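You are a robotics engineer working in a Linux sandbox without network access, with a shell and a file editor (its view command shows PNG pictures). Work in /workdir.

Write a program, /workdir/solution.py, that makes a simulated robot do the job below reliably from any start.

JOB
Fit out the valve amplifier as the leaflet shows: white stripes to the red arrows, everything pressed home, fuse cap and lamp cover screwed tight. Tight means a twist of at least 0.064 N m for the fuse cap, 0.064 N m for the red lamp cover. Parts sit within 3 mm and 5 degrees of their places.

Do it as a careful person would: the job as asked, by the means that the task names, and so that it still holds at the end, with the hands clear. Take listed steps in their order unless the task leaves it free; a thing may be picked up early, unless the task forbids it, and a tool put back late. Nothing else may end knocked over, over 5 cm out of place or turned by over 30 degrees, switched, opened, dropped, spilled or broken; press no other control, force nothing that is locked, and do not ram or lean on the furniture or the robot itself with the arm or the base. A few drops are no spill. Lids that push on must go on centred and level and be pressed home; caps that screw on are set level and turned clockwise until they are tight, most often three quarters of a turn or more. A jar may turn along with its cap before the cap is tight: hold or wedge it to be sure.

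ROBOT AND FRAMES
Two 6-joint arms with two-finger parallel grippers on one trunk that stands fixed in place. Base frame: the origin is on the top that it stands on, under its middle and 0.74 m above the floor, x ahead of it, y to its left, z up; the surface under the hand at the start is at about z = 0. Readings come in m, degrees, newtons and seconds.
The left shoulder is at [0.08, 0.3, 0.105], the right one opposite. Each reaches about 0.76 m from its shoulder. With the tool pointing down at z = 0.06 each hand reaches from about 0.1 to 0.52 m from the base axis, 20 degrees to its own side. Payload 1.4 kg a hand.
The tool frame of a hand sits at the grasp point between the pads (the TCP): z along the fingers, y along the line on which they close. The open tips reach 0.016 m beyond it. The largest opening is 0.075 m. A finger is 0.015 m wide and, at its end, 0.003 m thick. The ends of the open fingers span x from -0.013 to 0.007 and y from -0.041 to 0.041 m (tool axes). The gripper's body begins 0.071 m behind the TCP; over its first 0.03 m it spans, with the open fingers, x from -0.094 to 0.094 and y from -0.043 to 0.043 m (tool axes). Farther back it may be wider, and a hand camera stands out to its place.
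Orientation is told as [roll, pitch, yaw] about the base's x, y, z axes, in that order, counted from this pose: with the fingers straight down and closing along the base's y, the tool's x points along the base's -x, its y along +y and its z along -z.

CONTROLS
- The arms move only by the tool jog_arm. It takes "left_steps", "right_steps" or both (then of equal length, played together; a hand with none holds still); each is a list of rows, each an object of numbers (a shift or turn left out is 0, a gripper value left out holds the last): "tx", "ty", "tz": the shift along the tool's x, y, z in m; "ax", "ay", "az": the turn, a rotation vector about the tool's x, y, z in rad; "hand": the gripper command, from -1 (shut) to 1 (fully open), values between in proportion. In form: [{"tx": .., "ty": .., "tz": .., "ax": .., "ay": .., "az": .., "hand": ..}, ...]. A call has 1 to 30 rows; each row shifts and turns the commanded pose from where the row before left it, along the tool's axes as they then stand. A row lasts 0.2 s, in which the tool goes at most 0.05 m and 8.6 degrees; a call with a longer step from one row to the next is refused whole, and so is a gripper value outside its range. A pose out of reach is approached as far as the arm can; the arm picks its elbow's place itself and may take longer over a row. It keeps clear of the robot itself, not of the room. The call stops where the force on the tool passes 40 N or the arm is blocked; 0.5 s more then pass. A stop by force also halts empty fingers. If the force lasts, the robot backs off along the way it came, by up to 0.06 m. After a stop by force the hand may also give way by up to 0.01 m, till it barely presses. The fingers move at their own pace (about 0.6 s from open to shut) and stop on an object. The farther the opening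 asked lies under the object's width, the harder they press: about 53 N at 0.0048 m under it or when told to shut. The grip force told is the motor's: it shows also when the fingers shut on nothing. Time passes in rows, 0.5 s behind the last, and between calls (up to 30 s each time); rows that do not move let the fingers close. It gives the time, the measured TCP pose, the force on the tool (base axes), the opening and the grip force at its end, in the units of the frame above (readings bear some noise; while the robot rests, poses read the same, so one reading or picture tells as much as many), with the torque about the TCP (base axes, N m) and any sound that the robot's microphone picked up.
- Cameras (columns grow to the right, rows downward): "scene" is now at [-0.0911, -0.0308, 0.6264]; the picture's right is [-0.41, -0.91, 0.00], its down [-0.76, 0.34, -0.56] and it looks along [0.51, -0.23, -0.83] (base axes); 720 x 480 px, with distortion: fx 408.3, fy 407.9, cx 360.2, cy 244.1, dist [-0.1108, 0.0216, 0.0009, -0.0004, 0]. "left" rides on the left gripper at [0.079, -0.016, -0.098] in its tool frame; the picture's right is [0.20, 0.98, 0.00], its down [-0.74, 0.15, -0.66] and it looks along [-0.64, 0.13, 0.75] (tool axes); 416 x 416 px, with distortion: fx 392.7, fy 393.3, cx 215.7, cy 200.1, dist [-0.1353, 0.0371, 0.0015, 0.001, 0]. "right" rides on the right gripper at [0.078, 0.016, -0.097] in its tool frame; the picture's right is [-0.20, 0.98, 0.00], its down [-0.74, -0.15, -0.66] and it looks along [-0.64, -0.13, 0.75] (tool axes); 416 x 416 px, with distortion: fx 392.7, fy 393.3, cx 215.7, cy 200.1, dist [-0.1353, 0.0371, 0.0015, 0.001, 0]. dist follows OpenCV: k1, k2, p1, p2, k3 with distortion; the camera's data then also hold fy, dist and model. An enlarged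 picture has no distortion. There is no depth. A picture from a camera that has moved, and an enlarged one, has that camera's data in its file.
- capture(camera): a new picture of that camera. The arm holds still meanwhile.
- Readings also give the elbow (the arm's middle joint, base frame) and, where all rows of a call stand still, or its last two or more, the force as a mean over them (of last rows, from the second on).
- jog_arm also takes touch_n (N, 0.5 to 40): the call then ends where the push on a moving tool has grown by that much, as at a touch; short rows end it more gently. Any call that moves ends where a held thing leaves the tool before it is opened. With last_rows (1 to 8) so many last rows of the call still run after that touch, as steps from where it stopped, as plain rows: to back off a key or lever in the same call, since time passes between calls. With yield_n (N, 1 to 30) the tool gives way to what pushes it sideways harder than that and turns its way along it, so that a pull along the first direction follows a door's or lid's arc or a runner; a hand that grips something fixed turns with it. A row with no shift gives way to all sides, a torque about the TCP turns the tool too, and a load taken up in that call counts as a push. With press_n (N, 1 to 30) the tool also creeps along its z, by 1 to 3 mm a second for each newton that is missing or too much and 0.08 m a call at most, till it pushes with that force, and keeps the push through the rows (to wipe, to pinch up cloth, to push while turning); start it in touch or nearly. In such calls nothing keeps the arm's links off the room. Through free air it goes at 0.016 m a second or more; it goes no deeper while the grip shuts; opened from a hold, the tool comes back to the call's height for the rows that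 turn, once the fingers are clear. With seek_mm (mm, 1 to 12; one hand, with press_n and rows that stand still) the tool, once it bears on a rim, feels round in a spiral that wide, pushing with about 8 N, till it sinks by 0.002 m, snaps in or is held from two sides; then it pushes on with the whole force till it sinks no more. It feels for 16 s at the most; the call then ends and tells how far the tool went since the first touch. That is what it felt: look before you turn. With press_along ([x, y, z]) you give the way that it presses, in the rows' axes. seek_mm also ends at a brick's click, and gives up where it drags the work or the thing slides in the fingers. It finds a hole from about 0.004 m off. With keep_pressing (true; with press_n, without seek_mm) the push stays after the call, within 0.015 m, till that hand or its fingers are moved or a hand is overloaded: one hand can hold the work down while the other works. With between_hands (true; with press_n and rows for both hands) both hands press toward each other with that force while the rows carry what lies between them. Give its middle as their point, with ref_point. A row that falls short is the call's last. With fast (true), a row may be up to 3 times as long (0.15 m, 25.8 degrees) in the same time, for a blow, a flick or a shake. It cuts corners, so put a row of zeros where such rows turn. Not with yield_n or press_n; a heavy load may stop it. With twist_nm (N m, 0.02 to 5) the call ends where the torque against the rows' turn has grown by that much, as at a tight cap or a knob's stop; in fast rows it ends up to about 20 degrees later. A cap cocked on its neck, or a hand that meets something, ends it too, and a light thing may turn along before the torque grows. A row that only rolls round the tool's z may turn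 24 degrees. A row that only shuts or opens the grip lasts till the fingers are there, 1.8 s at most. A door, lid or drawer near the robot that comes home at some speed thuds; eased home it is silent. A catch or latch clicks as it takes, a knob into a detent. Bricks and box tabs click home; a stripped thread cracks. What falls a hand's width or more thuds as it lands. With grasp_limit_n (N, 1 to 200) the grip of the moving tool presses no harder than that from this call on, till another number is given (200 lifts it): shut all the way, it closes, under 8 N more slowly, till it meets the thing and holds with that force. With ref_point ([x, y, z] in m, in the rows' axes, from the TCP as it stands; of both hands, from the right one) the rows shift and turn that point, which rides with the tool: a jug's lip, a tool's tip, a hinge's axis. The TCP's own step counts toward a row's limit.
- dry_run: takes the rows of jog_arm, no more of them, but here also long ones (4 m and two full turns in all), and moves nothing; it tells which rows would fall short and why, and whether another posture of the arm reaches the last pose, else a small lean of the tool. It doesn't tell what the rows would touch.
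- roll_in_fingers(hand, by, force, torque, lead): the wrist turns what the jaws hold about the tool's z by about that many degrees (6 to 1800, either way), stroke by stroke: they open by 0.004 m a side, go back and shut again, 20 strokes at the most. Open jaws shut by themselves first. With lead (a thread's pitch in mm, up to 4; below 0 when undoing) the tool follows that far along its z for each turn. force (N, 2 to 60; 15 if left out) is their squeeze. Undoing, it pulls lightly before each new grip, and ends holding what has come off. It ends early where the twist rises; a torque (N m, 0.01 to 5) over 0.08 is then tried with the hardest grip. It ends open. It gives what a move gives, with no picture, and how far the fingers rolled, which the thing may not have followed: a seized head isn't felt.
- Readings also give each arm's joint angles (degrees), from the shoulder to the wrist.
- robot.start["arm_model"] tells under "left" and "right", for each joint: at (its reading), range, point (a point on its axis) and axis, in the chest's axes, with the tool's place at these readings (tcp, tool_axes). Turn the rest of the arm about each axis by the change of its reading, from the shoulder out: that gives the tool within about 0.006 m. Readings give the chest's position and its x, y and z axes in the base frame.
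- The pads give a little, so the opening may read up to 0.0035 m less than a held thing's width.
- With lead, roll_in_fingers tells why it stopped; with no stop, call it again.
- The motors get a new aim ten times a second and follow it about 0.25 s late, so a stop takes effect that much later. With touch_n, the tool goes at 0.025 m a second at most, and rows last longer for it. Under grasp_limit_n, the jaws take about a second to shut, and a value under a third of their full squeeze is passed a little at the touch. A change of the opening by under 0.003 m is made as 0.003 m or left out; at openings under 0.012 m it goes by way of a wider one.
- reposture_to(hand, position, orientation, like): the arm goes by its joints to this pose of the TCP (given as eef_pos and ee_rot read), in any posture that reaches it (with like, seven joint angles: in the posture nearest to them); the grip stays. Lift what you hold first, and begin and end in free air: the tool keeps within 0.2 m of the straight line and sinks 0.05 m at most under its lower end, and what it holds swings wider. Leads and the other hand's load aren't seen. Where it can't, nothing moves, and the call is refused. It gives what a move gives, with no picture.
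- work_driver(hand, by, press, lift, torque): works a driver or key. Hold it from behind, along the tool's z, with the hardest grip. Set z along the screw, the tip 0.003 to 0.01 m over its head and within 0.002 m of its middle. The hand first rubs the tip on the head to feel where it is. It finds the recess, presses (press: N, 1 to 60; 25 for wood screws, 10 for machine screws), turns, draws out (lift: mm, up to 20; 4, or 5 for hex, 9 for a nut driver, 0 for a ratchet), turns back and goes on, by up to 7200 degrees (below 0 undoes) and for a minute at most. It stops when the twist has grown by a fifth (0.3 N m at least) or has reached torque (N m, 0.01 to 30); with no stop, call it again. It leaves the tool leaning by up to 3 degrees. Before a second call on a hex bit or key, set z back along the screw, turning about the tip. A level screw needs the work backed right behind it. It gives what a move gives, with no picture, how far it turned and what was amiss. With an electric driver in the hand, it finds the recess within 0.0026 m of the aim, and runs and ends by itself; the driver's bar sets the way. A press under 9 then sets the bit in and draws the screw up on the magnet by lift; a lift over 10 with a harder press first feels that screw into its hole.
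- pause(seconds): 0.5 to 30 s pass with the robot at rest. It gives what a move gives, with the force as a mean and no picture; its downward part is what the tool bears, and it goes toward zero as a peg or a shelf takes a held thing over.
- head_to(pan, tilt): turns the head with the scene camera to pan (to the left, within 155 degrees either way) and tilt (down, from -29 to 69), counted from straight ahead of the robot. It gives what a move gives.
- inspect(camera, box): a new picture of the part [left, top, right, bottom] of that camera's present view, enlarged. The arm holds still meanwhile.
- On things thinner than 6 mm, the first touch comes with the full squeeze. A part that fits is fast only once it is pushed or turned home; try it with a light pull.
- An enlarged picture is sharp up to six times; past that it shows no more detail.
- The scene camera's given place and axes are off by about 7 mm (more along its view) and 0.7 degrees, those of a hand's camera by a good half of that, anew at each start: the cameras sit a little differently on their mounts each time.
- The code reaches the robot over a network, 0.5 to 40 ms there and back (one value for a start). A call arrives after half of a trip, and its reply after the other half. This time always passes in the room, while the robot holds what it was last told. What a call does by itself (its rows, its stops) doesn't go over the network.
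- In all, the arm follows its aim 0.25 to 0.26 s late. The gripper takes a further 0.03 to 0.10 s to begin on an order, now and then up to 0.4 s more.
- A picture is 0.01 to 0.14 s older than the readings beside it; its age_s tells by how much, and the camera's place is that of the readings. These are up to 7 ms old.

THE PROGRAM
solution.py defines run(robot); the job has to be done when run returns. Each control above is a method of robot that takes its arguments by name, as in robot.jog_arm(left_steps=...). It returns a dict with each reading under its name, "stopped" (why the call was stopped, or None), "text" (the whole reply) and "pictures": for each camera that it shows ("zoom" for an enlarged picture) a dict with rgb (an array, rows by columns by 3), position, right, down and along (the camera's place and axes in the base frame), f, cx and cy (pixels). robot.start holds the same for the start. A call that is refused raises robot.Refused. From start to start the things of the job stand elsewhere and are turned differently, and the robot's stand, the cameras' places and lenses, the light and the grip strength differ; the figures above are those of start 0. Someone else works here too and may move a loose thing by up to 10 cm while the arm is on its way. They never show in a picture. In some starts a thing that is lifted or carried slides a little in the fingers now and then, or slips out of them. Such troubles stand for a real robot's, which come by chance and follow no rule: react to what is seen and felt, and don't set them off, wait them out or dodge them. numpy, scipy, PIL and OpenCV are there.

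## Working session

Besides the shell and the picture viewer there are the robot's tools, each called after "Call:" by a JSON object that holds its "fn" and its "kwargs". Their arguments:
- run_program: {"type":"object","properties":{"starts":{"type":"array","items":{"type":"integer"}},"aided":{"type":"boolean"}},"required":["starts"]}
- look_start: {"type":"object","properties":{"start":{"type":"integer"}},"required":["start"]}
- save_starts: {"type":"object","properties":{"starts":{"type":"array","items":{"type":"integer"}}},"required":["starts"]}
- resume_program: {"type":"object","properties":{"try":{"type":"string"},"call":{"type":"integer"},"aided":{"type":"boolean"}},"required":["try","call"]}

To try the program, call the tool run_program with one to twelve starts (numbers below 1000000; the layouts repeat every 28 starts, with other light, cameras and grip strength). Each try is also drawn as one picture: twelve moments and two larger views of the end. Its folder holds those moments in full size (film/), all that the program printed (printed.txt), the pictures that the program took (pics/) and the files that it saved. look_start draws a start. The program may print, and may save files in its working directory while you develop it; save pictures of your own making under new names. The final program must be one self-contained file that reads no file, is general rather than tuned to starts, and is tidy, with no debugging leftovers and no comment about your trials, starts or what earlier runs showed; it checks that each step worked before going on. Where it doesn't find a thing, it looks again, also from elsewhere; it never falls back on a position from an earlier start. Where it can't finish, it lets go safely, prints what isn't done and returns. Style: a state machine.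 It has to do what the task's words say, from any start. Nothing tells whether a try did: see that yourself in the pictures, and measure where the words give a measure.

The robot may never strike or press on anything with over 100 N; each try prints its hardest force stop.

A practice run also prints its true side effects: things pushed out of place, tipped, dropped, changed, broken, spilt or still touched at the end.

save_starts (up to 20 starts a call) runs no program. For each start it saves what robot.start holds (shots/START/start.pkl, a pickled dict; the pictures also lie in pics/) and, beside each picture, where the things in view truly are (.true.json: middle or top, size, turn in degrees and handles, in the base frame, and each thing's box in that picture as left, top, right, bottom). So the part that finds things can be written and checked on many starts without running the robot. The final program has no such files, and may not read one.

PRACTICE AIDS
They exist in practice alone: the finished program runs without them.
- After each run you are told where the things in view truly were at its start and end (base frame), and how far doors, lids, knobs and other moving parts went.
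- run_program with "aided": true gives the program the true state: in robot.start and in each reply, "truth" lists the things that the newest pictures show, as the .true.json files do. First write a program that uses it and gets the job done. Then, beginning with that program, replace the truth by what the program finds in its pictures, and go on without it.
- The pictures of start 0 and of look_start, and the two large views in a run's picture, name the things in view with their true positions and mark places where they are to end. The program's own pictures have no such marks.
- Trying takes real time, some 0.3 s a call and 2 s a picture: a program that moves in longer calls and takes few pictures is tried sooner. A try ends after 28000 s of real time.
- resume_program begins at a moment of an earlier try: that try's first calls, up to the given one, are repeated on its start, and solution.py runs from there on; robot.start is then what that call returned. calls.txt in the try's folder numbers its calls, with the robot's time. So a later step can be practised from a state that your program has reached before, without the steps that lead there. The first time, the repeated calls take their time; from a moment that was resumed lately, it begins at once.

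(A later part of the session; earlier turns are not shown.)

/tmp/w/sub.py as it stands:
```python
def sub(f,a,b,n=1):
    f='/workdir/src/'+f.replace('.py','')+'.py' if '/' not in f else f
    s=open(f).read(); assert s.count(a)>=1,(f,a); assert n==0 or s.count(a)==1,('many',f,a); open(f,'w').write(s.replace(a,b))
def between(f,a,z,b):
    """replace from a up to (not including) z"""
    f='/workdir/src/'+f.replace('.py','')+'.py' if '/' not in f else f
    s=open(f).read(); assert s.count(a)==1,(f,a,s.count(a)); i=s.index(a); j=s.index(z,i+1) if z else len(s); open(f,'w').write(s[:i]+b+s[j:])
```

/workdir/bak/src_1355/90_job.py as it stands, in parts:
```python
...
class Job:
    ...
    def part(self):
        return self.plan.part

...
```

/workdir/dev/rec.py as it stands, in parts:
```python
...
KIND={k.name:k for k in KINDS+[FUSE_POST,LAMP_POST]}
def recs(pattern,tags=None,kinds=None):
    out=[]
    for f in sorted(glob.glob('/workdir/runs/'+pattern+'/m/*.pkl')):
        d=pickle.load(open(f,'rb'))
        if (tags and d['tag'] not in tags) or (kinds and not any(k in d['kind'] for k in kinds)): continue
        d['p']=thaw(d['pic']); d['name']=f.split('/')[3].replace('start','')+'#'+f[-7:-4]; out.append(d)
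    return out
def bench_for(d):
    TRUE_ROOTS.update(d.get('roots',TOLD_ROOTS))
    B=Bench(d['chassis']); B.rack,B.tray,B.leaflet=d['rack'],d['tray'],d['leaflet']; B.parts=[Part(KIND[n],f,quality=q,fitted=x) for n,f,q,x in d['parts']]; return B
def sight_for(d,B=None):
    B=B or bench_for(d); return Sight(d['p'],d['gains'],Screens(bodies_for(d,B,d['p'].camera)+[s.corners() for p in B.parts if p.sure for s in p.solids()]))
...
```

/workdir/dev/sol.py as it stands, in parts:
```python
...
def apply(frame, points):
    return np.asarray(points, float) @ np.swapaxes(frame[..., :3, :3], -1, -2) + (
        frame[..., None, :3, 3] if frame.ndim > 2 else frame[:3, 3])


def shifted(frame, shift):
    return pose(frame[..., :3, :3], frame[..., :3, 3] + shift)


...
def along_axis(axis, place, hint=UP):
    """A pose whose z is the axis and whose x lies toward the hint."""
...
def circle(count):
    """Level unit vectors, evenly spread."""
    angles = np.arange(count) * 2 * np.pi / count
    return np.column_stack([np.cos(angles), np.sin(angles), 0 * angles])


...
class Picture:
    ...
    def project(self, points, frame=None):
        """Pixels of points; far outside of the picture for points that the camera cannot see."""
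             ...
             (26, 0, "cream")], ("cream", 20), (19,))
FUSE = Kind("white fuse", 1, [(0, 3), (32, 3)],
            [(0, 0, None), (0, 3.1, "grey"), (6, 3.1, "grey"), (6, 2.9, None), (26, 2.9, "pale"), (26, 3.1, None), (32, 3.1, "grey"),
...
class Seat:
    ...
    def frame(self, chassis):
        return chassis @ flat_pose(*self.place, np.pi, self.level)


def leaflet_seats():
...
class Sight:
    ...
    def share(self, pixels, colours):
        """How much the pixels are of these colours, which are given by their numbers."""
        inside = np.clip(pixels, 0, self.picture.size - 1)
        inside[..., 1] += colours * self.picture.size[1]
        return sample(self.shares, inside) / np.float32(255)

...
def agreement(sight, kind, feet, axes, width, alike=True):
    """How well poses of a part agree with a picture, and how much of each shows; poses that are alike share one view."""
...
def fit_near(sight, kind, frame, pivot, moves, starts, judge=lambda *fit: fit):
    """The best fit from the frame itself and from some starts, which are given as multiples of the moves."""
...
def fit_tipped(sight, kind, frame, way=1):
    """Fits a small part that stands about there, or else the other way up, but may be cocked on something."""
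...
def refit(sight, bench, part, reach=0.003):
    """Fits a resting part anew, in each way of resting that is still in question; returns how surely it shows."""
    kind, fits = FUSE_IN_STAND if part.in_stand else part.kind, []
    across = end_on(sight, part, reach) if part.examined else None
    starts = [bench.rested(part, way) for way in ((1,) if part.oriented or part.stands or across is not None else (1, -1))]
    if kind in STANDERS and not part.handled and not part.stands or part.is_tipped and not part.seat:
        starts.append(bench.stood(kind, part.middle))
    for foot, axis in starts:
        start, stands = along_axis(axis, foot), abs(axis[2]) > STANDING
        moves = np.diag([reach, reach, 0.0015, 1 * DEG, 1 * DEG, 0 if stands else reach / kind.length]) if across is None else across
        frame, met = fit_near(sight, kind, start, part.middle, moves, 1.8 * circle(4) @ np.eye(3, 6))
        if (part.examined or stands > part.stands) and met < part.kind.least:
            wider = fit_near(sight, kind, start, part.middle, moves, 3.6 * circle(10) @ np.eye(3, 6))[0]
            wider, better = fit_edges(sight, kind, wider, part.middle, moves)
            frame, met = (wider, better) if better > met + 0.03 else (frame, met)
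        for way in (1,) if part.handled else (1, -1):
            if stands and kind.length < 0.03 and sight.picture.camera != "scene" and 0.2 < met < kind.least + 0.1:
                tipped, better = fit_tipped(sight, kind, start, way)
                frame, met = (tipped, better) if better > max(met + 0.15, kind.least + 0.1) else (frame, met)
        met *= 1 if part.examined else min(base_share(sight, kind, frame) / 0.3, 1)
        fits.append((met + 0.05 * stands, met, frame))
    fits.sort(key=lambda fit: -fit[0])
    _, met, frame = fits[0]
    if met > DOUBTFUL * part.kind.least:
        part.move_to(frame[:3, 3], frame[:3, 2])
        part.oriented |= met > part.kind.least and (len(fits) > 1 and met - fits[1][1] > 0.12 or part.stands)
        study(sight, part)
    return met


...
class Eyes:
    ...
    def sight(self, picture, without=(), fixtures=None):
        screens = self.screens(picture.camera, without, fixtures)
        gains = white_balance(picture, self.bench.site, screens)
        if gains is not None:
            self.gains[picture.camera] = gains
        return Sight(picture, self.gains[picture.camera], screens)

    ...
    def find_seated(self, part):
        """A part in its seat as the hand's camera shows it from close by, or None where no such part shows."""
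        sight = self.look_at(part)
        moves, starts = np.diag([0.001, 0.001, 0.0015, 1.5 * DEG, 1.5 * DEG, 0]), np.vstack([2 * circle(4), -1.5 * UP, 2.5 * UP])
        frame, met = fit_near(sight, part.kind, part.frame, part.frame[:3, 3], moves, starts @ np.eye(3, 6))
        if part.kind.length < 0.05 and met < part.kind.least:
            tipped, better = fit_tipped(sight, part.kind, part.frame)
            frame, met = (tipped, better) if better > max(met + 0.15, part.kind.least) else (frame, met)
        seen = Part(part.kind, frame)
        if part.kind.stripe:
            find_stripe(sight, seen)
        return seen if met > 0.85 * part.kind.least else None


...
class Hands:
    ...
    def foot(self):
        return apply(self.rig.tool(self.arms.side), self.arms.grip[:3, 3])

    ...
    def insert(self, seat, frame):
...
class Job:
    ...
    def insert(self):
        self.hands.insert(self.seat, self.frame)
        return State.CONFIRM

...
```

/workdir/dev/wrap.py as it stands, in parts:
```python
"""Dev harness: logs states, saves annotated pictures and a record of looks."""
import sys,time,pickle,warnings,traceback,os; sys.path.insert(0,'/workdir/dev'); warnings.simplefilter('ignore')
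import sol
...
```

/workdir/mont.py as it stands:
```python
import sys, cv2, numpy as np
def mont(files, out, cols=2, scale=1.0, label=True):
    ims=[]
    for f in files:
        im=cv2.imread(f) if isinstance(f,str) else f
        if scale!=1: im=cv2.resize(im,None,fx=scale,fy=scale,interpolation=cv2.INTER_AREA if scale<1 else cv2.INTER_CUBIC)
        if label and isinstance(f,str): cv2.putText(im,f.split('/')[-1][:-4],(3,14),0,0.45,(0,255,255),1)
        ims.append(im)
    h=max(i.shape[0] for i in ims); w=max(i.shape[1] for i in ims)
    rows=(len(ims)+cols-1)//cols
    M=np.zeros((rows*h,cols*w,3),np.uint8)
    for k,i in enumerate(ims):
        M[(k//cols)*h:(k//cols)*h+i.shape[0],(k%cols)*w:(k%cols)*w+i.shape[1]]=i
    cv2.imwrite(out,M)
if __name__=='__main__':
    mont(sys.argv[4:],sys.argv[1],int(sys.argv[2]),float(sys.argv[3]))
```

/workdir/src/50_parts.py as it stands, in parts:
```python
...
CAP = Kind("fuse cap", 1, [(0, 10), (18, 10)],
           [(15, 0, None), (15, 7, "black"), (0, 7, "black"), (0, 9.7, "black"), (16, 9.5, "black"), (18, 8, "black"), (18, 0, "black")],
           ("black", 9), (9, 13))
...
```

```bash
cd /workdir; rm -f /tmp/a.png; python3 mont.py /tmp/a.png 4 0.55 $(ls runs/048_start154/m/*.jpg | grep -E "/(127|128|130|131|132|134|136|137)"); grep -n "def harness" -A32 dev/wrap.py | cut -c1-220
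```

```text
41:def harness(robot,steps=None,kinds=None):
42-    job=Job(robot); J[0]=job; rig=job.rig
43-    if steps:
44-        for s in job.seats: s.done=s.step not in steps or bool(kinds and s.kind not in kinds)
45-    FO=lambda side:np.array(rig.reply[side+'_contact_force'])
46-    def jogged(side,joints,*a,**k): Q['jog']=np.reshape(joints,(-1,6))
47-    around(rig,'jog',before=jogged)
48-    def called(r,s,control,**k):
49-        if 'truth' in r and control in('capture','inspect'):
50-            TR[0]=r['truth']
51-            for t in r['truth']:
52-                if t['name']=='amplifier chassis': TC[0]=flat_pose(*t['centre'][:2],(t['yaw']+90)*DEG)@pose(place=(-.0045,.002,0))
53-        if r.get('stopped') or 'heard' in r['text'] or 'out of reach' in r['text']: L('   !',control,extra(r)[:300])
54-        if 'out of reach' in r['text'] and control=='jog_arm': L('     rows',np.round(Q['jog'][::3]/DEG).astype(int).tolist())
55-    around(rig,'call',called)
56-    for st in State:
57-        if st is State.DONE: continue
58-        def make(st,f):
59-            def g():
60-                t=time.process_time()
61-                if rig.reply['clock']>LIMIT[0] and st is State.CHOOSE: L('TIME LIMIT'); return State.FINISH
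62-                if rig.reply['clock']>LIMIT[0]+150: raise RuntimeError('time limit')
63-                try: r=f()
64-                except Trouble as e: L('TROUBLE in',st.value,':',e); raise
65-                B=job.bench; x=''
66-                if st in(State.SURVEY,State.SEARCH): x=str([k.name for k in KINDS if B.missing(k)])+' unseen %d'%len(job.eyes.unseen)
67-                if st is State.CHOOSE and r is State.APPROACH: x='=== %s at %s stands %d may_seat %d cost %.1f %s'%(job.part.kind.name,ch(job.part.middle),job.part.stands,job.may_seat,job.pick.cost,job.pick.side)
68-                if st is State.CARRY: x='-> %s %s'%('SEAT' if isinstance(job.place,Seat) else 'hole' if isinstance(job.place,Hole) else 'stand' if job.frame[2,2]>.8 else 'lay',ch(job.frame[:3,3]))+' toolz %s'%(rig.too
69-                L(st.value,'cpu %.1f'%(time.process_time()-t),x); return r
70-            return g
71-        setattr(job,st.value,make(st,getattr(job,st.value)))
72-    def refitted(r,s,sight,bench,part,*a):
73-        if sight.picture.camera!='scene' and part is job.part: L('   check',shot('check',sight,part,prior=s),'q %.2f'%r,'moved',(part.frame[:3,3]-s[:3,3])*1000,'stripe',int(part.stripe_seen),'or',int(part.oriented),vs
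```

View /tmp/a.png

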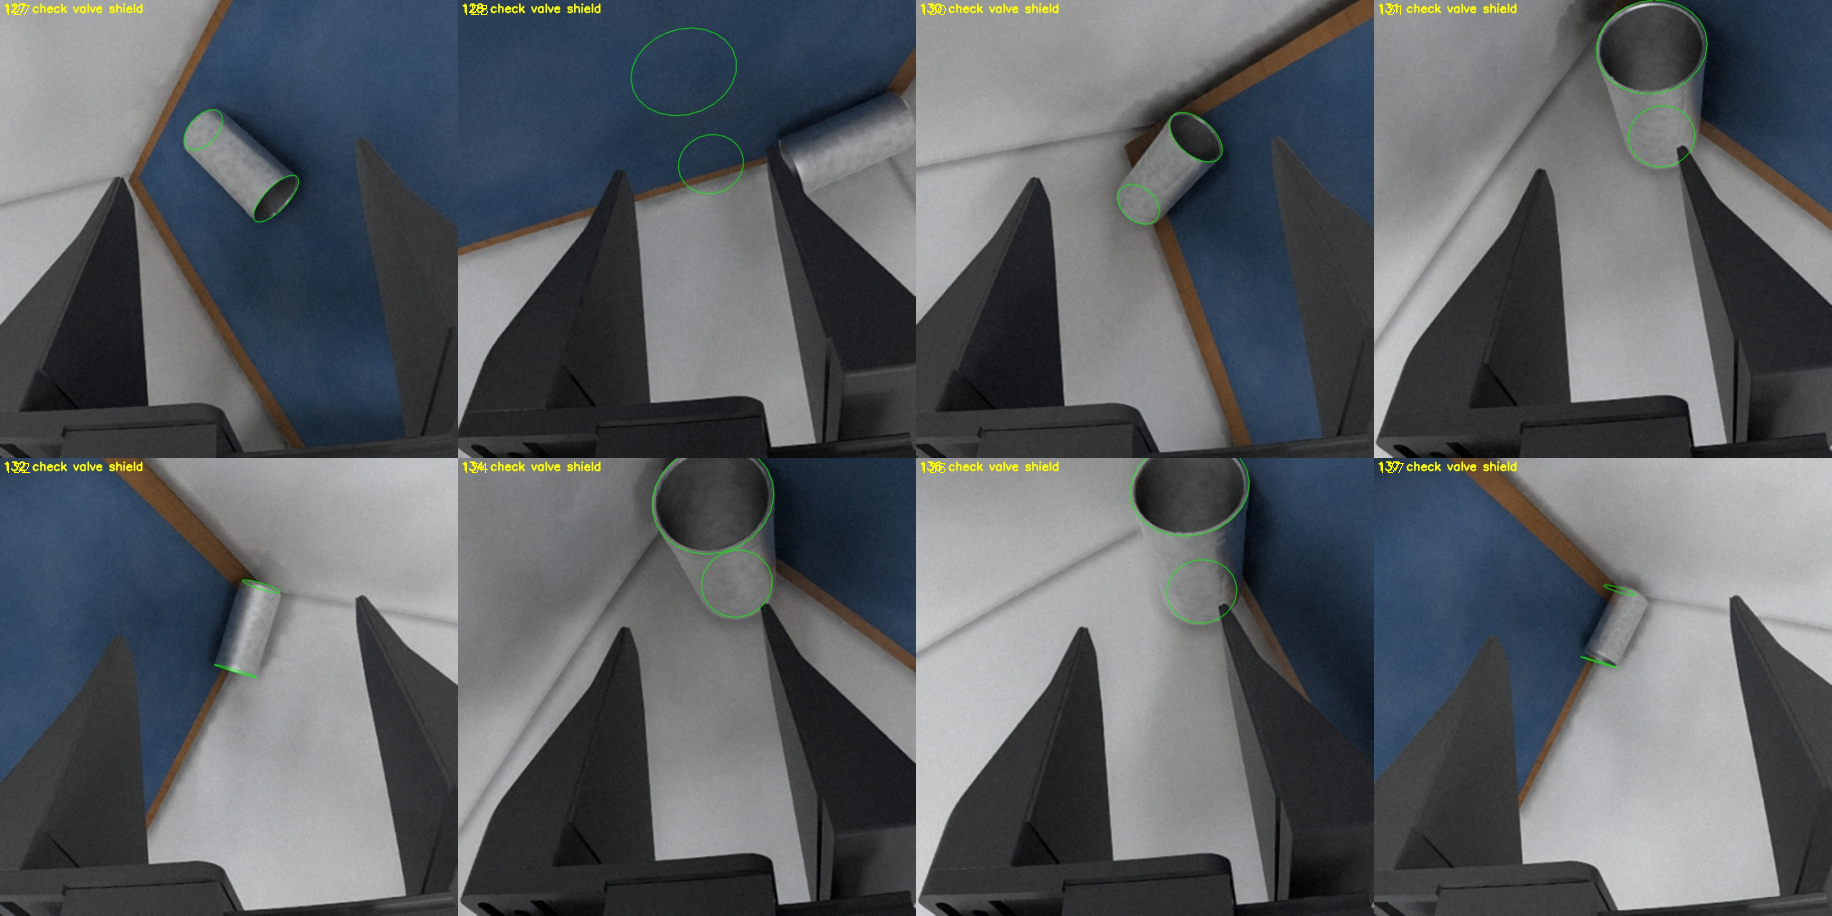

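```bash
cd /workdir; grep -h "CONFIRM.*fuse cap" runs/04[478]_start*/log.txt | sed 's/.*q \([0-9.]*\).*/\1/' | sort | uniq -c | awk '{printf "%s:%s ",$2,$1}'; echo; grep "CONFIRM.*fuse cap" runs/04[478]_start*/log.txt | awk '{for(i=1;i<=NF;i++) if($i=="q" && $(i+1)<0.5) print}' | cut -c1-120; rm -f /tmp/a.png; python3 mont.py /tmp/a.png 4 0.55 $(ls runs/048_start146/m/*.jpg | grep -E "/(162|163|164|165|167|170|171)") $(ls runs/048_start154/pics/*scene* | head -1)
```

```text
0.37:1 0.38:2 0.40:1 0.41:1 0.45:1 0.47:2 0.49:1 0.52:2 0.53:3 0.55:1 0.56:4 0.57:3 0.58:3 0.59:1 0.60:3 0.61:3 0.62:3 0.63:1 0.64:3 0.65:1 0.66:2 0.67:1 0.68:2 0.69:2 0.70:6 0.71:2 0.72:3 0.73:3 0.74:1 0.75:6 0.76:2 0.77:5 0.78:2 
runs/044_start100/log.txt:1709    CONFIRM #200 fuse cap q 0.45 d [ 0.1 -0.6 -0.8] tilt 0.6  
runs/044_start111/log.txt:1499    CONFIRM #185 fuse cap q 0.49 d [ 1.   0.1 -1. ] tilt 0.6  
runs/047_start112/log.txt:1606    CONFIRM #187 fuse cap q 0.47 d [ 0.6 -0.3 -1. ] tilt 0.4  
runs/047_start115/log.txt:1581    CONFIRM #178 fuse cap q 0.41 d [-0.3  0.4 -0.3] tilt 1.8  
runs/047_start115/log.txt:1584    CONFIRM #179 fuse cap q 0.40 d [ 0.5 -0.9 -0.9] tilt 0.6  
runs/047_start115/log.txt:1652    CONFIRM #183 fuse cap q 0.37 d [-0.4  0.6  0.1] tilt 2.1  
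runs/048_start146/log.txt:1398    CONFIRM #162 fuse cap q 0.38 d [ 0.6 -0.6 -0.7] tilt 0.2  
runs/048_start146/log.txt:1400    CONFIRM #163 fuse cap q 0.38 d [ 0.4 -0.2 -0.7] tilt 0.2  
runs/048_start156/log.txt:1370    CONFIRM #152 fuse cap q 0.47 d [ 0.6 -0.1 -0.7] tilt 0.6  Traceback (most recent call last):
  File "/workdir/mont.py", line 16, in <module>
    mont(sys.argv[4:],sys.argv[1],int(sys.argv[2]),float(sys.argv[3]))
    ~~~~^^^^^^^^^^^^^^^^^^^^^^^^^^^^^^^^^^^^^^^^^^^^^^^^^^^^^^^^^^^^^^
  File "/workdir/mont.py", line 6, in mont
    if scale!=1: im=cv2.resize(im,None,fx=scale,fy=scale,interpolation=cv2.INTER_AREA if scale<1 else cv2.INTER_CUBIC)
                    ~~~~~~~~~~^^^^^^^^^^^^^^^^^^^^^^^^^^^^^^^^^^^^^^^^^^^^^^^^^^^^^^^^^^^^^^^^^^^^^^^^^^^^^^^^^^^^^^^^
cv2.error: OpenCV(4.12.0) /io/opencv/modules/imgproc/src/resize.cpp:4208: error: (-215:Assertion failed) !ssize.empty() in function 'resize'
```

View /tmp/a.png

```text
The path /tmp/a.png does not exist. Please provide a valid path.
```

```bash
cd /workdir; rm -f /tmp/a.png; python3 mont.py /tmp/a.png 4 0.55 $(ls runs/048_start146/m/*.jpg | grep -E "/(162|163|164|165|170|171)") runs/047_start115/m/178.jpg runs/047_start115/m/183.jpg;  sed -n '/^def edges_across/,/^def fit_edges/p' src/65_edges.py; grep -n "^CAP = \|^FUSE_POST = " -A4 src/50_parts.py | cut -c1-170; n=$(grep -n "=== fuse cap" runs/048_start146/log.txt | sed -n 5p | cut -d: -f1); tail -n +$n runs/048_start146/log.txt | grep -v "cpu 0.[0-9] *$" | grep -v "resync off\|search cpu\|level\|way miss" | cut -c1-170 | head -24
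```

```text
def edges_across(sight, pixels, normals, reach):
    """For each pixel, how far off along its normal the strongest edges lie, and how clear they are."""
    steps, along = np.arange(-int(reach) - 3, int(reach) + 4), normals[:, ::-1] * (1, -1)
    lines = np.mean([sight.rgb(pixels[:, None] + steps[:, None] * normals[:, None] + side * along[:, None]) for side in (-1.2, 0, 1.2)], 0)
    slope = np.linalg.norm(lines[:, 2:] - lines[:, :-2], axis=-1)
    before, here, after = slope[:, :-2], slope[:, 1:-1], slope[:, 2:]
    clear = np.where((here > before) & (here >= after), np.tanh((here / np.sqrt(lines[:, 2:-2].mean(-1) + 10)) ** 2 / 3), 0)
    places = steps[2:-2] + 0.5 * (before - after) / np.minimum(before - 2 * here + after, -1e-6)
    best = np.argsort(-clear * np.exp(-0.5 * (steps[2:-2] / reach) ** 2), axis=1)[:, :6]
    return np.take_along_axis(places, best, 1), np.take_along_axis(clear, best, 1)


def fit_edges(sight, kind, frame, pivot, moves):
69:CAP = Kind("fuse cap", 1, [(0, 10), (18, 10)],
70-           [(15, 0, None), (15, 7, "black"), (0, 7, "black"), (0, 9.7, "black"), (16, 9.5, "black"), (18, 8, "black"), (18, 0, "black")],
71-           ("black", 9), (9, 13))
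72-BULB = Kind("pilot bulb", 1, [(0, 4.3), (12, 4.3), (22, 4.6), (26, 2)],
73-            [(0, 0, None), (0, 4.3, "brass"), (12, 4.3, "brass"), (14, 4.6, "cream"), (22, 4.6, "cream"), (24.8, 3.2, "cream"),
--
84:FUSE_POST = Kind("fuse holder", 1, [(0, 9.5), (24, 6.6)],
85-                 [(0, 9.5, None), (17.5, 9.5, "black"), (17.5, 6.6, "black"), (23, 6.6, None), (24, 6.2, "steel"), (24, 3.5, "steel"),
86-                  (24, 0, "black")], None, ())
87-LAMP_POST = Kind("lamp holder", 1, [(0, 9.5), (12, 6.5)],
88-                 [(0, 9.5, None), (6, 9.5, "steel"), (6, 6.5, "steel"), (12, 6.5, "steel"), (12, 0, "steel")], None, ())
1717 choose cpu 1.1 === fuse cap at [ -74.8 -167.1   68.2] stands 0 may_seat 1 cost 4.9 right
1722    check #183 q 0.32 moved [0. 0. 0.] stripe 0 or 0 
1722    GIVE UP fuse cap [ -74.8 -167.1   68.2]
1722 TROUBLE in approach : no fuse cap shows where it was expected
1752    tipped loose fuse cap q 0.77 tilt 39 [-63.1 -87.3  61.5]
1752    tipped loose fuse cap q 0.71 tilt 38 [-66.4 -96.4  75.3]
1785 choose cpu 1.1 === fuse cap at [-63.9 -86.3  87. ] stands 1 may_seat 1 cost 0.5 right
1793    check #184 q 0.61 moved [ 1.3  1.  -0.8] stripe 0 or 1 
1796    take w 18.5 miss [-0.7  0.6  0.7] F [ 0.2 -1.5  1.8] toolz [ 11.9   7.5 -99. ] lean 8
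1797    inhand #185 q 0.76 reg 10 stripe 1 d [-0.6 -0.2 -0.1] [0.3 0.2 0. ] foot [-59.9 -86.1  98.8] 
1799 carry cpu 0.1 -> SEAT [-63.7 -86.   78. ] toolz [ 11.1   7.5 -99.1]
1799    inhand #186 q 0.75 reg 13 stripe 1 d [-0.4 -0.6  0.1] [-0.   0.1 -0. ] foot [-64.5 -85.3 104.6] 
1799    holder [-63.7 -85.9  55.5] d [0.  0.1 0. ]
1805    hover miss [ 0.4  0.7 -0.4]
1812    hover miss [1.6 0.8 0.9]
1814    stir 3.1 from [-63.8 -85.1  79.9] F [3.  0.  7.3]
1821    push 8.0 foot [-62.2 -84.9  76.9] F [ 1.2 -0.4  6.9]
1821    lower -> True foot [-62.2 -84.9  76.9] aim [-63.7 -85.9  78. ]
1824    CONFIRM #187 fuse cap q 0.60 d [ 1.   0.1 -0.5] tilt 0.4  
1828    CONFIRM #188 fuse cap q 0.70 d [-0.2  1.  -0.5] tilt 0.3  
1833    twist 0.11 w 19.0 z 97.3 F [ 0.3 -0.3  1.8]
1834    twist 0.13 w 19.0 z 97.0 F [ 3.  -2.2  4.3]
1840    twist 0.09 w 18.5 z 97.8 F [-0.1 -1.1  3. ]
1842    twist 0.13 w 18.5 z 97.3 F [-4.2 -0.4  0. ]
```

View /tmp/a.png

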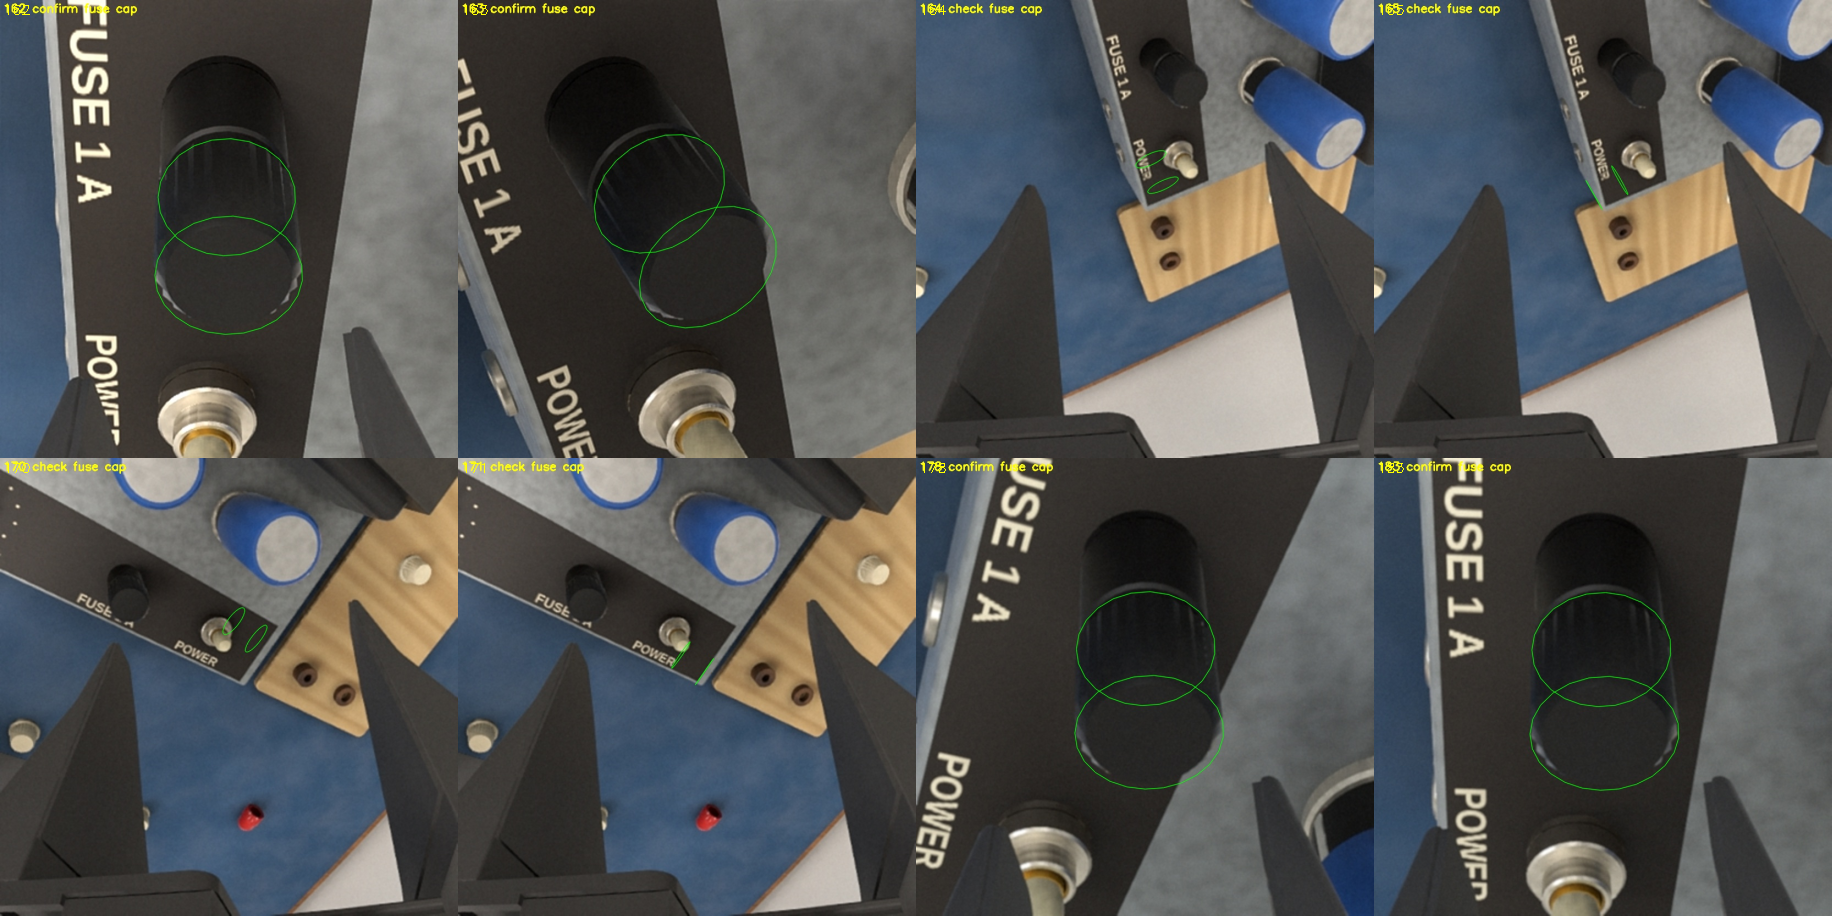

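```bash
cd /workdir; cat > /tmp/w/t2.py <<'EOF'
import sys; sys.path.insert(0,'/workdir/dev')
from rec import *
seat=[s for s in leaflet_seats() if s.kind is CAP][0]
def ev(d):
    B=bench_for(d); B.parts=[p for p in B.parts if p.kind not in (CAP,FUSE)]; s=sight_for(d,B)
    f=shifted(seat.frame(B.chassis),-seat.drop*UP)
    moves, starts = np.diag([0.001, 0.001, 0.0015, 1.5 * DEG, 1.5 * DEG, 0]), np.vstack([2 * circle(4), -1.5 * UP, 2.5 * UP])
    fr,met=fit_near(s,CAP,f,f[:3,3],moves,starts@np.eye(3,6))
    tp,b=fit_tipped(s,CAP,f)
    pts=apply(fr,np.vstack([0.003*circle(8)+z*UP for z in (0,0.004,0.008,.012)]))
    blk=s.share(s.picture.project(pts),COLOURS.index('black')).mean()
    return met,b,blk
for kind in ('white fuse','fuse cap'):
    out=[]
    for pat in ('047_*','048_*','044_*'):
        for d in recs(pat,['confirm'],[kind]):
            try: out.append(ev(d)+(d['name'],))
            except Exception as e: print(e)
    out.sort()
    print(kind,len(out)); print(' '.join('%.2f/%.2f/%.2f'%o[:3] for o in (out if kind=='white fuse' else out[:30])))
for d in recs('048_start146',['check'],['fuse cap'])+[d for d in recs('047_start123',['check'],['knob']) if d['name'][-3:] in ('198','199','201','204')]:
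    k=KIND[d['kind']]; B=bench_for(d); s=sight_for(d,B)
    for way in (1,-1):
        fr,m=fit_tipped(s,k,d['frame'] if abs(d['frame'][2,2])>.6 else along_axis(UP,apply(d['frame'],k.length/2*UP)-k.length/2*UP),way)
        if m>.62: print(d['name'],way,'%.2f'%m,'agree %.2f'%agreement(s,k,fr[None,:3,3],fr[None,:3,2],.0008)[0][0])
EOF
python3 /tmp/w/t2.py
```

```text
white fuse 33
0.17/0.29/0.00 0.17/0.26/0.01 0.18/0.27/0.13 0.18/0.30/0.00 0.18/0.27/0.00 0.18/0.31/0.01 0.18/0.31/0.01 0.18/0.29/0.01 0.18/0.30/0.02 0.18/0.31/0.02 0.18/0.30/0.01 0.19/0.33/0.02 0.19/0.29/0.01 0.19/0.30/0.00 0.20/0.33/0.00 0.20/0.30/0.00 0.20/0.25/0.09 0.20/0.28/0.02 0.20/0.32/0.01 0.20/0.30/0.01 0.20/0.28/0.01 0.20/0.31/0.03 0.21/0.29/0.02 0.21/0.31/0.01 0.21/0.33/0.01 0.21/0.29/0.01 0.22/0.37/0.00 0.22/0.32/0.01 0.22/0.32/0.01 0.22/0.24/0.01 0.24/0.34/0.00 0.24/0.31/0.00 0.26/0.32/0.08
fuse cap 77
0.37/0.41/0.83 0.37/0.40/0.87 0.38/0.39/0.94 0.41/0.43/0.90 0.41/0.42/0.86 0.46/0.48/0.88 0.47/0.47/0.89 0.47/0.48/0.87 0.49/0.50/0.87 0.52/0.53/0.93 0.53/0.53/0.83 0.53/0.54/0.87 0.54/0.55/0.85 0.55/0.55/0.87 0.55/0.56/0.79 0.56/0.57/0.84 0.56/0.56/0.90 0.56/0.57/0.95 0.56/0.57/0.84 0.57/0.58/0.88 0.57/0.59/0.90 0.57/0.58/0.84 0.58/0.58/0.87 0.58/0.59/0.88 0.58/0.58/0.78 0.59/0.59/0.88 0.60/0.61/0.90 0.60/0.61/0.87 0.61/0.62/0.94 0.61/0.62/0.89
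048_146#158 1 0.77 agree 0.50
048_146#159 1 0.69 agree 0.52
047_123#198 -1 0.70 agree 0.48
047_123#199 -1 0.90 agree 0.76
047_123#201 -1 0.73 agree 0.45
047_123#204 -1 0.84 agree 0.30
```

```bash
cd /tmp/w; cat > e3.py <<'EOF'
from sub import *
sub('80_eyes','''        """A part in its seat as the hand's camera shows it from close by, or None where no such part shows."""''',
'''        """A part in its seat as the hand's camera shows it from close by, or None; the black cap is faint on its black label."""''')
sub('80_eyes','return seen if met > 0.85 * part.kind.least else None','return seen if met > (0.55 if part.kind is CAP else 0.85) * part.kind.least else None')
sub('65_edges','''        for way in (1,) if part.handled else (1, -1):
            if stands and kind.length < 0.03 and sight.picture.camera != "scene" and 0.2 < met < kind.least + 0.1:
''','''        on_label = kind is CAP and foot[2] > DECK_Z - 0.005 and not part.seat
        for way in (1,) if part.handled else (1, -1):
            if stands and kind.length < 0.03 and sight.picture.camera != "scene" and not on_label and 0.2 < met < kind.least + 0.1:
''')
EOF
python3 e3.py; cd /workdir; ls runs/048_start154/film | head -20; grep -n "def obstacles" -A14 src/50_parts.py; grep -n "def fixtures" -A22 src/50_parts.py | cut -c1-190;  grep -n "def on_mat" -A8 src/*.py | cut -c1-190; grep -n "MAT_" src/50_parts.py | head -3;  rm -f /tmp/a.png; python3 mont.py /tmp/a.png 2 1 $(ls runs/048_start154/film/* | tail -2)
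```

```text
00_0s.png
01_137s.png
02_324s.png
03_760s.png
04_1260s.png
05_1372s.png
06_1379s.png
07_1495s.png
08_1571s.png
09_1651s.png
10_1655s.png
11_1748s.png
249:    def obstacles(self, without=()):
250-        site = self.site
251-        room = [box(site, (-1, MAT[0][1] - 0.2, 0), (1, MAT[0][1] - 0.005, 1.5)), box(site, (MAT[1][0], -1, 0), (0.6, 1.5, 1.5)),
252-                box(self.leaflet, (0.06, -LEAFLET_HALF, 0), (0.2, LEAFLET_HALF, 0.1)),
253-                box(site, (0.1, 0.68, 0), (0.4, 1.2, 0.28)), cylinder(site, 0.06, 0, 0.075, (0.095, 0.505))]
254-        room += [cylinder(self.chassis, 0.003, 0, 0.069, shaft) for shaft in SHAFTS]
255-        room += [cylinder(self.tray, 0.009, 0, STAND_TOP, stand) for stand in FUSE_STANDS]
256-        return self.fixtures() + room + [solid for part in self.parts if part not in without for solid in part.solids()]
257-
258-    def without(self, part):
259-        bench = copy.copy(self)
260-        bench.parts = [other for other in self.parts if other is not part]
261-        return bench
262-
263-    def missing(self, kind):
235:    def fixtures(self):
236-        """What both hides things and stands in the way."""
237-        chassis = self.chassis
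238-        sheet = self.leaflet @ pose(axis_turn(1, LEAFLET_LEAN))
239-        return trunk_solids() + [
240-            box(self.deck, (-DECK_HALF[0], -DECK_HALF[1], -0.1), (*DECK_HALF, DECK_Z)),
241-            box(chassis, (0.042, -0.181, 0), (0.087, -0.093, 0.124)), box(chassis, (0.042, 0.131, 0), (0.091, 0.184, 0.105)),
242-            cylinder(chassis, 0.0095, 0, 0.075, FUSE_HOLDER), cylinder(chassis, 0.0066, 0, 0.081, FUSE_HOLDER),
243-            cylinder(chassis, 0.0095, 0, 0.0625, LAMP_HOLDER), cylinder(chassis, 0.0066, 0, 0.069, LAMP_HOLDER),
244-            box(self.rack, (-RACK_HALF[0], -RACK_HALF[1], -0.1), (*RACK_HALF, RACK_TOP)),
245-            box(self.tray, (-TRAY_HALF[0], -TRAY_HALF[1], -0.1), (*TRAY_HALF, TRAY_TOP)),
246-            box(sheet, (0, -LEAFLET_HALF, 0), (0.004, LEAFLET_HALF, LEAFLET_HEIGHT)),
247-            cylinder(self.site, 0.095, -0.1, 0.03, (0.095, 0.505))]
248-
249-    def obstacles(self, without=()):
250-        site = self.site
251-        room = [box(site, (-1, MAT[0][1] - 0.2, 0), (1, MAT[0][1] - 0.005, 1.5)), box(site, (MAT[1][0], -1, 0), (0.6, 1.5, 1.5)),
252-                box(self.leaflet, (0.06, -LEAFLET_HALF, 0), (0.2, LEAFLET_HALF, 0.1)),
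253-                box(site, (0.1, 0.68, 0), (0.4, 1.2, 0.28)), cylinder(site, 0.06, 0, 0.075, (0.095, 0.505))]
254-        room += [cylinder(self.chassis, 0.003, 0, 0.069, shaft) for shaft in SHAFTS]
255-        room += [cylinder(self.tray, 0.009, 0, STAND_TOP, stand) for stand in FUSE_STANDS]
256-        return self.fixtures() + room + [solid for part in self.parts if part not in without for solid in part.solids()]
257-
src/50_parts.py:198:def on_mat(site, points, border=0.0):
src/50_parts.py-199-    flat = apply(inverse(site), points)[..., :2]
src/50_parts.py-200-    return np.all((flat > np.add(MAT[0], border)) & (flat < np.subtract(MAT[1], border)), -1)
src/50_parts.py-201-
src/50_parts.py-202-
src/50_parts.py-203-def beside(frame, half, points):
src/50_parts.py-204-    """How far points lie beside a board."""
src/50_parts.py-205-    return np.linalg.norm(np.maximum(abs(apply(inverse(frame), points)[..., :2]) - half, 0), axis=-1)
src/50_parts.py-206-
```

View /tmp/a.png

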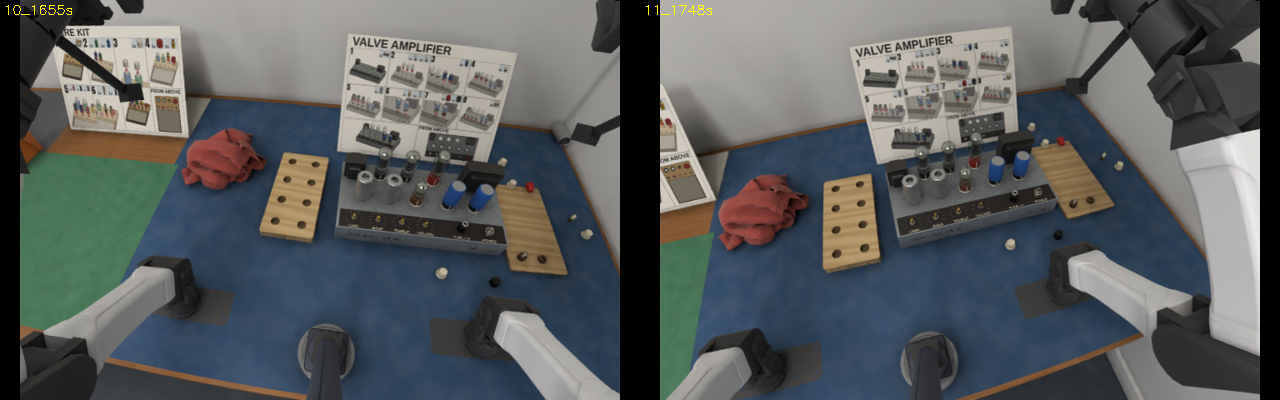

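```bash
cd /workdir; grep -n "def suspect" -B1 -A6 src/50_parts.py; grep -n "def missing" -A4 src/50_parts.py;  grep -n "def dislike" -A8 src/50_parts.py | cut -c1-170; grep -n "survey_due" src/*.py | cut -c1-170; grep -h -B3 "did not close" runs/04[0-8]_start*/log.txt | grep -E "take w|did not close" | cut -c1-150; grep -n "1212\.\|121[0-3]" runs/048_start154/calls.txt | sed -n 1,3p; awk '$2>1180 && $2<1215' runs/048_start154/calls.txt | tr '\n' ';' | cut -c1-900
```

```text
147-    @property
148:    def suspect(self):
149-        """Whether so many tries to take it have failed that it may not be there at all."""
150-        return not self.handled and self.setbacks >= 2
151-
152-    @property
153-    def in_rack(self):
154-        return bool(self.kind.stripe) and self.stands and abs(self.frame[2, 3] - RACK_FOOT) < 0.006
263:    def missing(self, kind):
264-        return sum(part.kind is kind and part.sure and not part.suspect for part in self.parts) < kind.count
265-
266-    def loose(self, kind=None):
267-        return [part for part in self.parts if not part.fitted and kind in (None, part.kind)]
165:    def dislike(self, side, joints):
166-        """A cost for postures near those in which something has gone wrong with this part."""
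167-        return sum(2.5 * np.exp(-(sweep(joints, bad) / 3) ** 2) for arm, bad in self.shunned if arm == side)
168-
169-    def corners(self):
170-        return np.concatenate([solid.corners() for solid in self.solids()])
171-
172-    def solids(self):
173-        kind = self.kind
src/50_parts.py:369:    survey_due: int = 2
src/90_job.py:129:        if not sure and not choices or all(part.suspect for part in sure) and self.seat.setbacks >= self.seat.survey_due:
src/90_job.py:131:            self.seat.survey_due = self.seat.setbacks + 3
2043    take w 0.0 miss [3.4 0.8 7.7] F [ 0.8  0.8 10.8] toolz [-11.  -11.8 -98.7] lean 8
2043 TROUBLE in grasp : the fingers did not close on the white fuse
1182    take w 0.0 miss [-1.6 -0.7  7.4] F [-0.1 -1.4 11. ] toolz [ 13.7   3.6 -99. ] lean 8
1182 TROUBLE in grasp : the fingers did not close on the white fuse
1689    take w 0.0 miss [0.6 0.2 0.3] F [-0.3 -0.7  0.7] toolz [ 10.7   3.2 -99.4] lean 8
1689 TROUBLE in grasp : the fingers did not close on the cream knob
 300    take w 0.0 miss [-0.  -1.   0.5] F [-3.2 -1.7 -0.5] toolz [ 40.5 -46.2 -78.9] lean 54
 300 TROUBLE in grasp : the fingers did not close on the rectifier valve
 345    take w 0.0 miss [0.2 1.1 1.9] F [-2.7  0.6 -0.4] toolz [ 46.7 -19.5 -86.2] lean 89
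 345 TROUBLE in grasp : the fingers did not close on the rectifier valve
1264    take w 0.0 miss [-0.   1.2  8.8] F [ 1.6 -0.6  5.8] toolz [ 15.4   4.3 -98.7] lean 8
1264 TROUBLE in grasp : the fingers did not close on the pilot bulb
 160    take w 29.8 miss [-0.4  1.6  6.1] F [2.6 0.6 4.6] toolz [ -4.9  12.3 -99.1] lean 83
 160 TROUBLE in grasp : the fingers did not close on the blue capacitor
1212    take w 29.7 miss [ 1.9 -3.8  4.2] F [ 0.2 -0.5  0.8] toolz [ 70.6 -34.2 -62. ] lean 125
1212 TROUBLE in grasp : the fingers did not close on the valve shield
945:945 1210.5 s jog_arm
946:946 1211.8 s jog_arm
947:947 1212.7 s jog_arm
927 1181.9 s jog_arm;928 1182.9 s head_to;929 1183.0 s capture;930 1183.0 s inspect;931 1187.1 s jog_arm;932 1187.9 s reposture_to;933 1187.9 s capture;934 1194.7 s jog_arm;935 1195.4 s reposture_to;936 1195.4 s capture;937 1202.2 s jog_arm;938 1202.9 s reposture_to;939 1202.9 s capture;940 1204.5 s jog_arm;941 1205.5 s jog_arm;942 1206.5 s jog_arm;943 1207.8 s jog_arm;944 1209.1 s jog_arm;945 1210.5 s jog_arm;946 1211.8 s jog_arm;947 1212.7 s jog_arm;948 1213.8 s jog_arm;
```

```bash
cd /workdir; ls dev; sed -n '/^class Rig/,/# Looking/p' src/30_rig.py | cut -c1-170; sed -n '/^def go/,$p' dev/wrap.py | cut -c1-200; sed -n '/^class Seat/,$p' src/50_parts.py | cut -c1-190
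```

```text
__pycache__
again.py
data.py
e1.py
e2.py
e3.py
e4.py
e5.py
e6.py
e_fold.py
exp.py
kin0.py
layouts.pkl
p_near.py
rec.py
sol.py
symb.py
symb2.py
w_all.py
w_data.py
w_drift.py
w_dry.py
w_fric.py
w_inj.py
w_scr.py
w_slant.py
w_sub.py
why.py
wrap.py
class Rig:
    """The arms, the head and the cameras."""

    def __init__(self, robot):
        self.robot, self.reply = robot, robot.start
        self.calibration = Calibration(robot.start)
        self.commanded = {side: read_tool(robot.start, side) for side in SIDES}
        self.lenses = {name: Picture(name, data) for name, data in robot.start["pictures"].items()}
        self.aim = {side: FULL_OPENING for side in SIDES}
        self.adrift, self.heard = set(), ""

    def call(self, control, **arguments):
        try:
            reply = getattr(self.robot, control)(**arguments)
        except self.robot.Refused as refusal:
            raise Trouble(f"{control} was refused: {refusal}") from None
        self.heard += "".join(line for line in reply["text"].splitlines() if line.startswith("heard"))
        if "left_eef_pos" in reply:
            self.reply = reply
            for side in SIDES:
                self.calibration.arm_moved(side, self.read_joints(side))
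        return reply

    def read_joints(self, side):
        joints = joints_for(side, read_tool(self.reply, side), TOLD_ROOTS)
        told = np.array(self.reply[side + "_joint angles"])[[0, 1, 3, 4, 5, 6]] * DEG
        return joints if np.all(abs(joints - told) < 1 * DEG) else told

    def joints(self, side):
        return self.calibration.true_joints(side, self.read_joints(side))

    def told_joints(self, side):
        """The true posture that the arm has been told to take."""
        return self.calibration.true_joints(side, joints_for(side, self.commanded[side], TOLD_ROOTS))

    def tool(self, side):
        return tool_pose(side, self.joints(side))

    def width(self, side):
        return self.reply[side + "_width"]

    def latches(self):
        """How many more snaps than pops have been heard."""
        return self.heard.count("snap") - self.heard.count("pop")

    def popped(self):
        return "pop" in self.heard

    def twist(self, side):
        """The torque on the tool about the upright."""
        return self.reply[side + "_ft_torque"][2]

    # Looking
def go(job):
    try: job.run()
    except Exception: L(traceback.format_exc()); print('CRASH')
    import resource; L('END real %.0f cpu %.0f rss %d'%(time.time()-_t,time.process_time(),resource.getrusage(0).ru_maxrss//1024))
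def inject(job,what,kinds):
    """practice-only faults: what in unseen/stripe/drop/dropmat/dropin"""
    left={k:2 if what=='unseen' else 1 for k in kinds}; rig=job.rig
    def due():
        if job.part and left.get(job.part.kind,0)>0: left[job.part.kind]-=1; L('INJECT',what); return True
    def drop():
        s=job.arms.side; rig.set_fingers(s,rig.width(s)+.012); rig.call('pause',seconds=1); rig.glide(s,shifted(rig.tool(s),.03*UP)); rig.set_fingers(s,0)
    if what in('unseen','stripe'):
        f=Eyes.find_seated
        def g(e,part):
            r=f(e,part)
            if what=='unseen': return None if due() else r
            if r and r.stripe_seen and rig.latches()>0 and due(): r.frame=r.frame@spun(6*DEG)
            return r
        Eyes.find_seated=g
    elif what=='dropin': around(Hands,'press_home',None,lambda *a:due() and (drop(),job.hands.make_sure_of_hold()))
    elif what=='drop': around(Hands,'insert',None,lambda *a:due() and drop())
    elif what=='dropmat': around(job,'carry',None,lambda *a:due() and (drop(),job.hands.make_sure_of_hold()))
class Seat:
    """A place on the chassis, in the leaflet's step.

    A part's foot has to pass the ledges, of which the first is the rim, finds its way in from as far off as the play,
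    and is let go at the level, from where it may still drop. The camera sees both best when the foot is
    as high as the view over the rim. Where there is a slide, the part is slid in aslant from so far off;
    it is below zero if the part has the hole. A new survey of the mat is due after so many setbacks.
    """

    step: int
    kind: Kind
    place: tuple
    ledges: tuple
    level: float
    play: float
    snaps: bool = False
    holder: Kind = None
    view: float = 0.012
    drop: float = 0.0
    slide: float = 0.0
    slant: float = 12 * DEG
    done: bool = False
    redone: bool = False
    setbacks: int = 0
    survey_due: int = 2

    @property
    def rim(self):
        return self.ledges[0]

    @property
    def lift(self):
        return self.rim - self.level + self.view

    def frame(self, chassis):
        return chassis @ flat_pose(*self.place, np.pi, self.level)


def leaflet_seats():
    sockets = [(2, TALL, BACK_SOCKETS[0]), (2, TALL, BACK_SOCKETS[1]), (2, RECTIFIER, BACK_SOCKETS[2])]
    sockets += [(3, CAPACITOR, place) for place in FRONT_SOCKETS[3:]] + [(4, SHORT, place) for place in FRONT_SOCKETS[:3]]
    seats = [Seat(step, kind, place, (SOCKET_Z,), 0.045, 0.0013, True, SOCKET) for step, kind, place in sockets]
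    seats += [Seat(5, SHIELD, place, (0.045 + SHORT.length, 0.078, SOCKET_Z), 0.055, 0.0013, True) for place in FRONT_SOCKETS[:3]]
    seats += [Seat(6, FUSE, FUSE_HOLDER, (0.081,), 0.063, 0.0005, holder=FUSE_POST, view=0.018, drop=0.006, slide=0.0022),
              Seat(6, BULB, LAMP_HOLDER, (0.069,), 0.06, 0.0007, holder=LAMP_POST, view=0.022, drop=0.003, slide=0.0022),
              Seat(7, CAP, FUSE_HOLDER, (0.089, 0.0805), 0.078, 0.0007, holder=FUSE_POST, view=0.018),
              Seat(7, COVER, LAMP_HOLDER, (0.083, 0.07), 0.066, 0.0007, holder=LAMP_POST, view=0.018)]
    return seats + [Seat(8, KNOB, place, (0.069,), 0.059, 0.001, True, SHAFT, slide=-0.0022) for place in SHAFTS]
```

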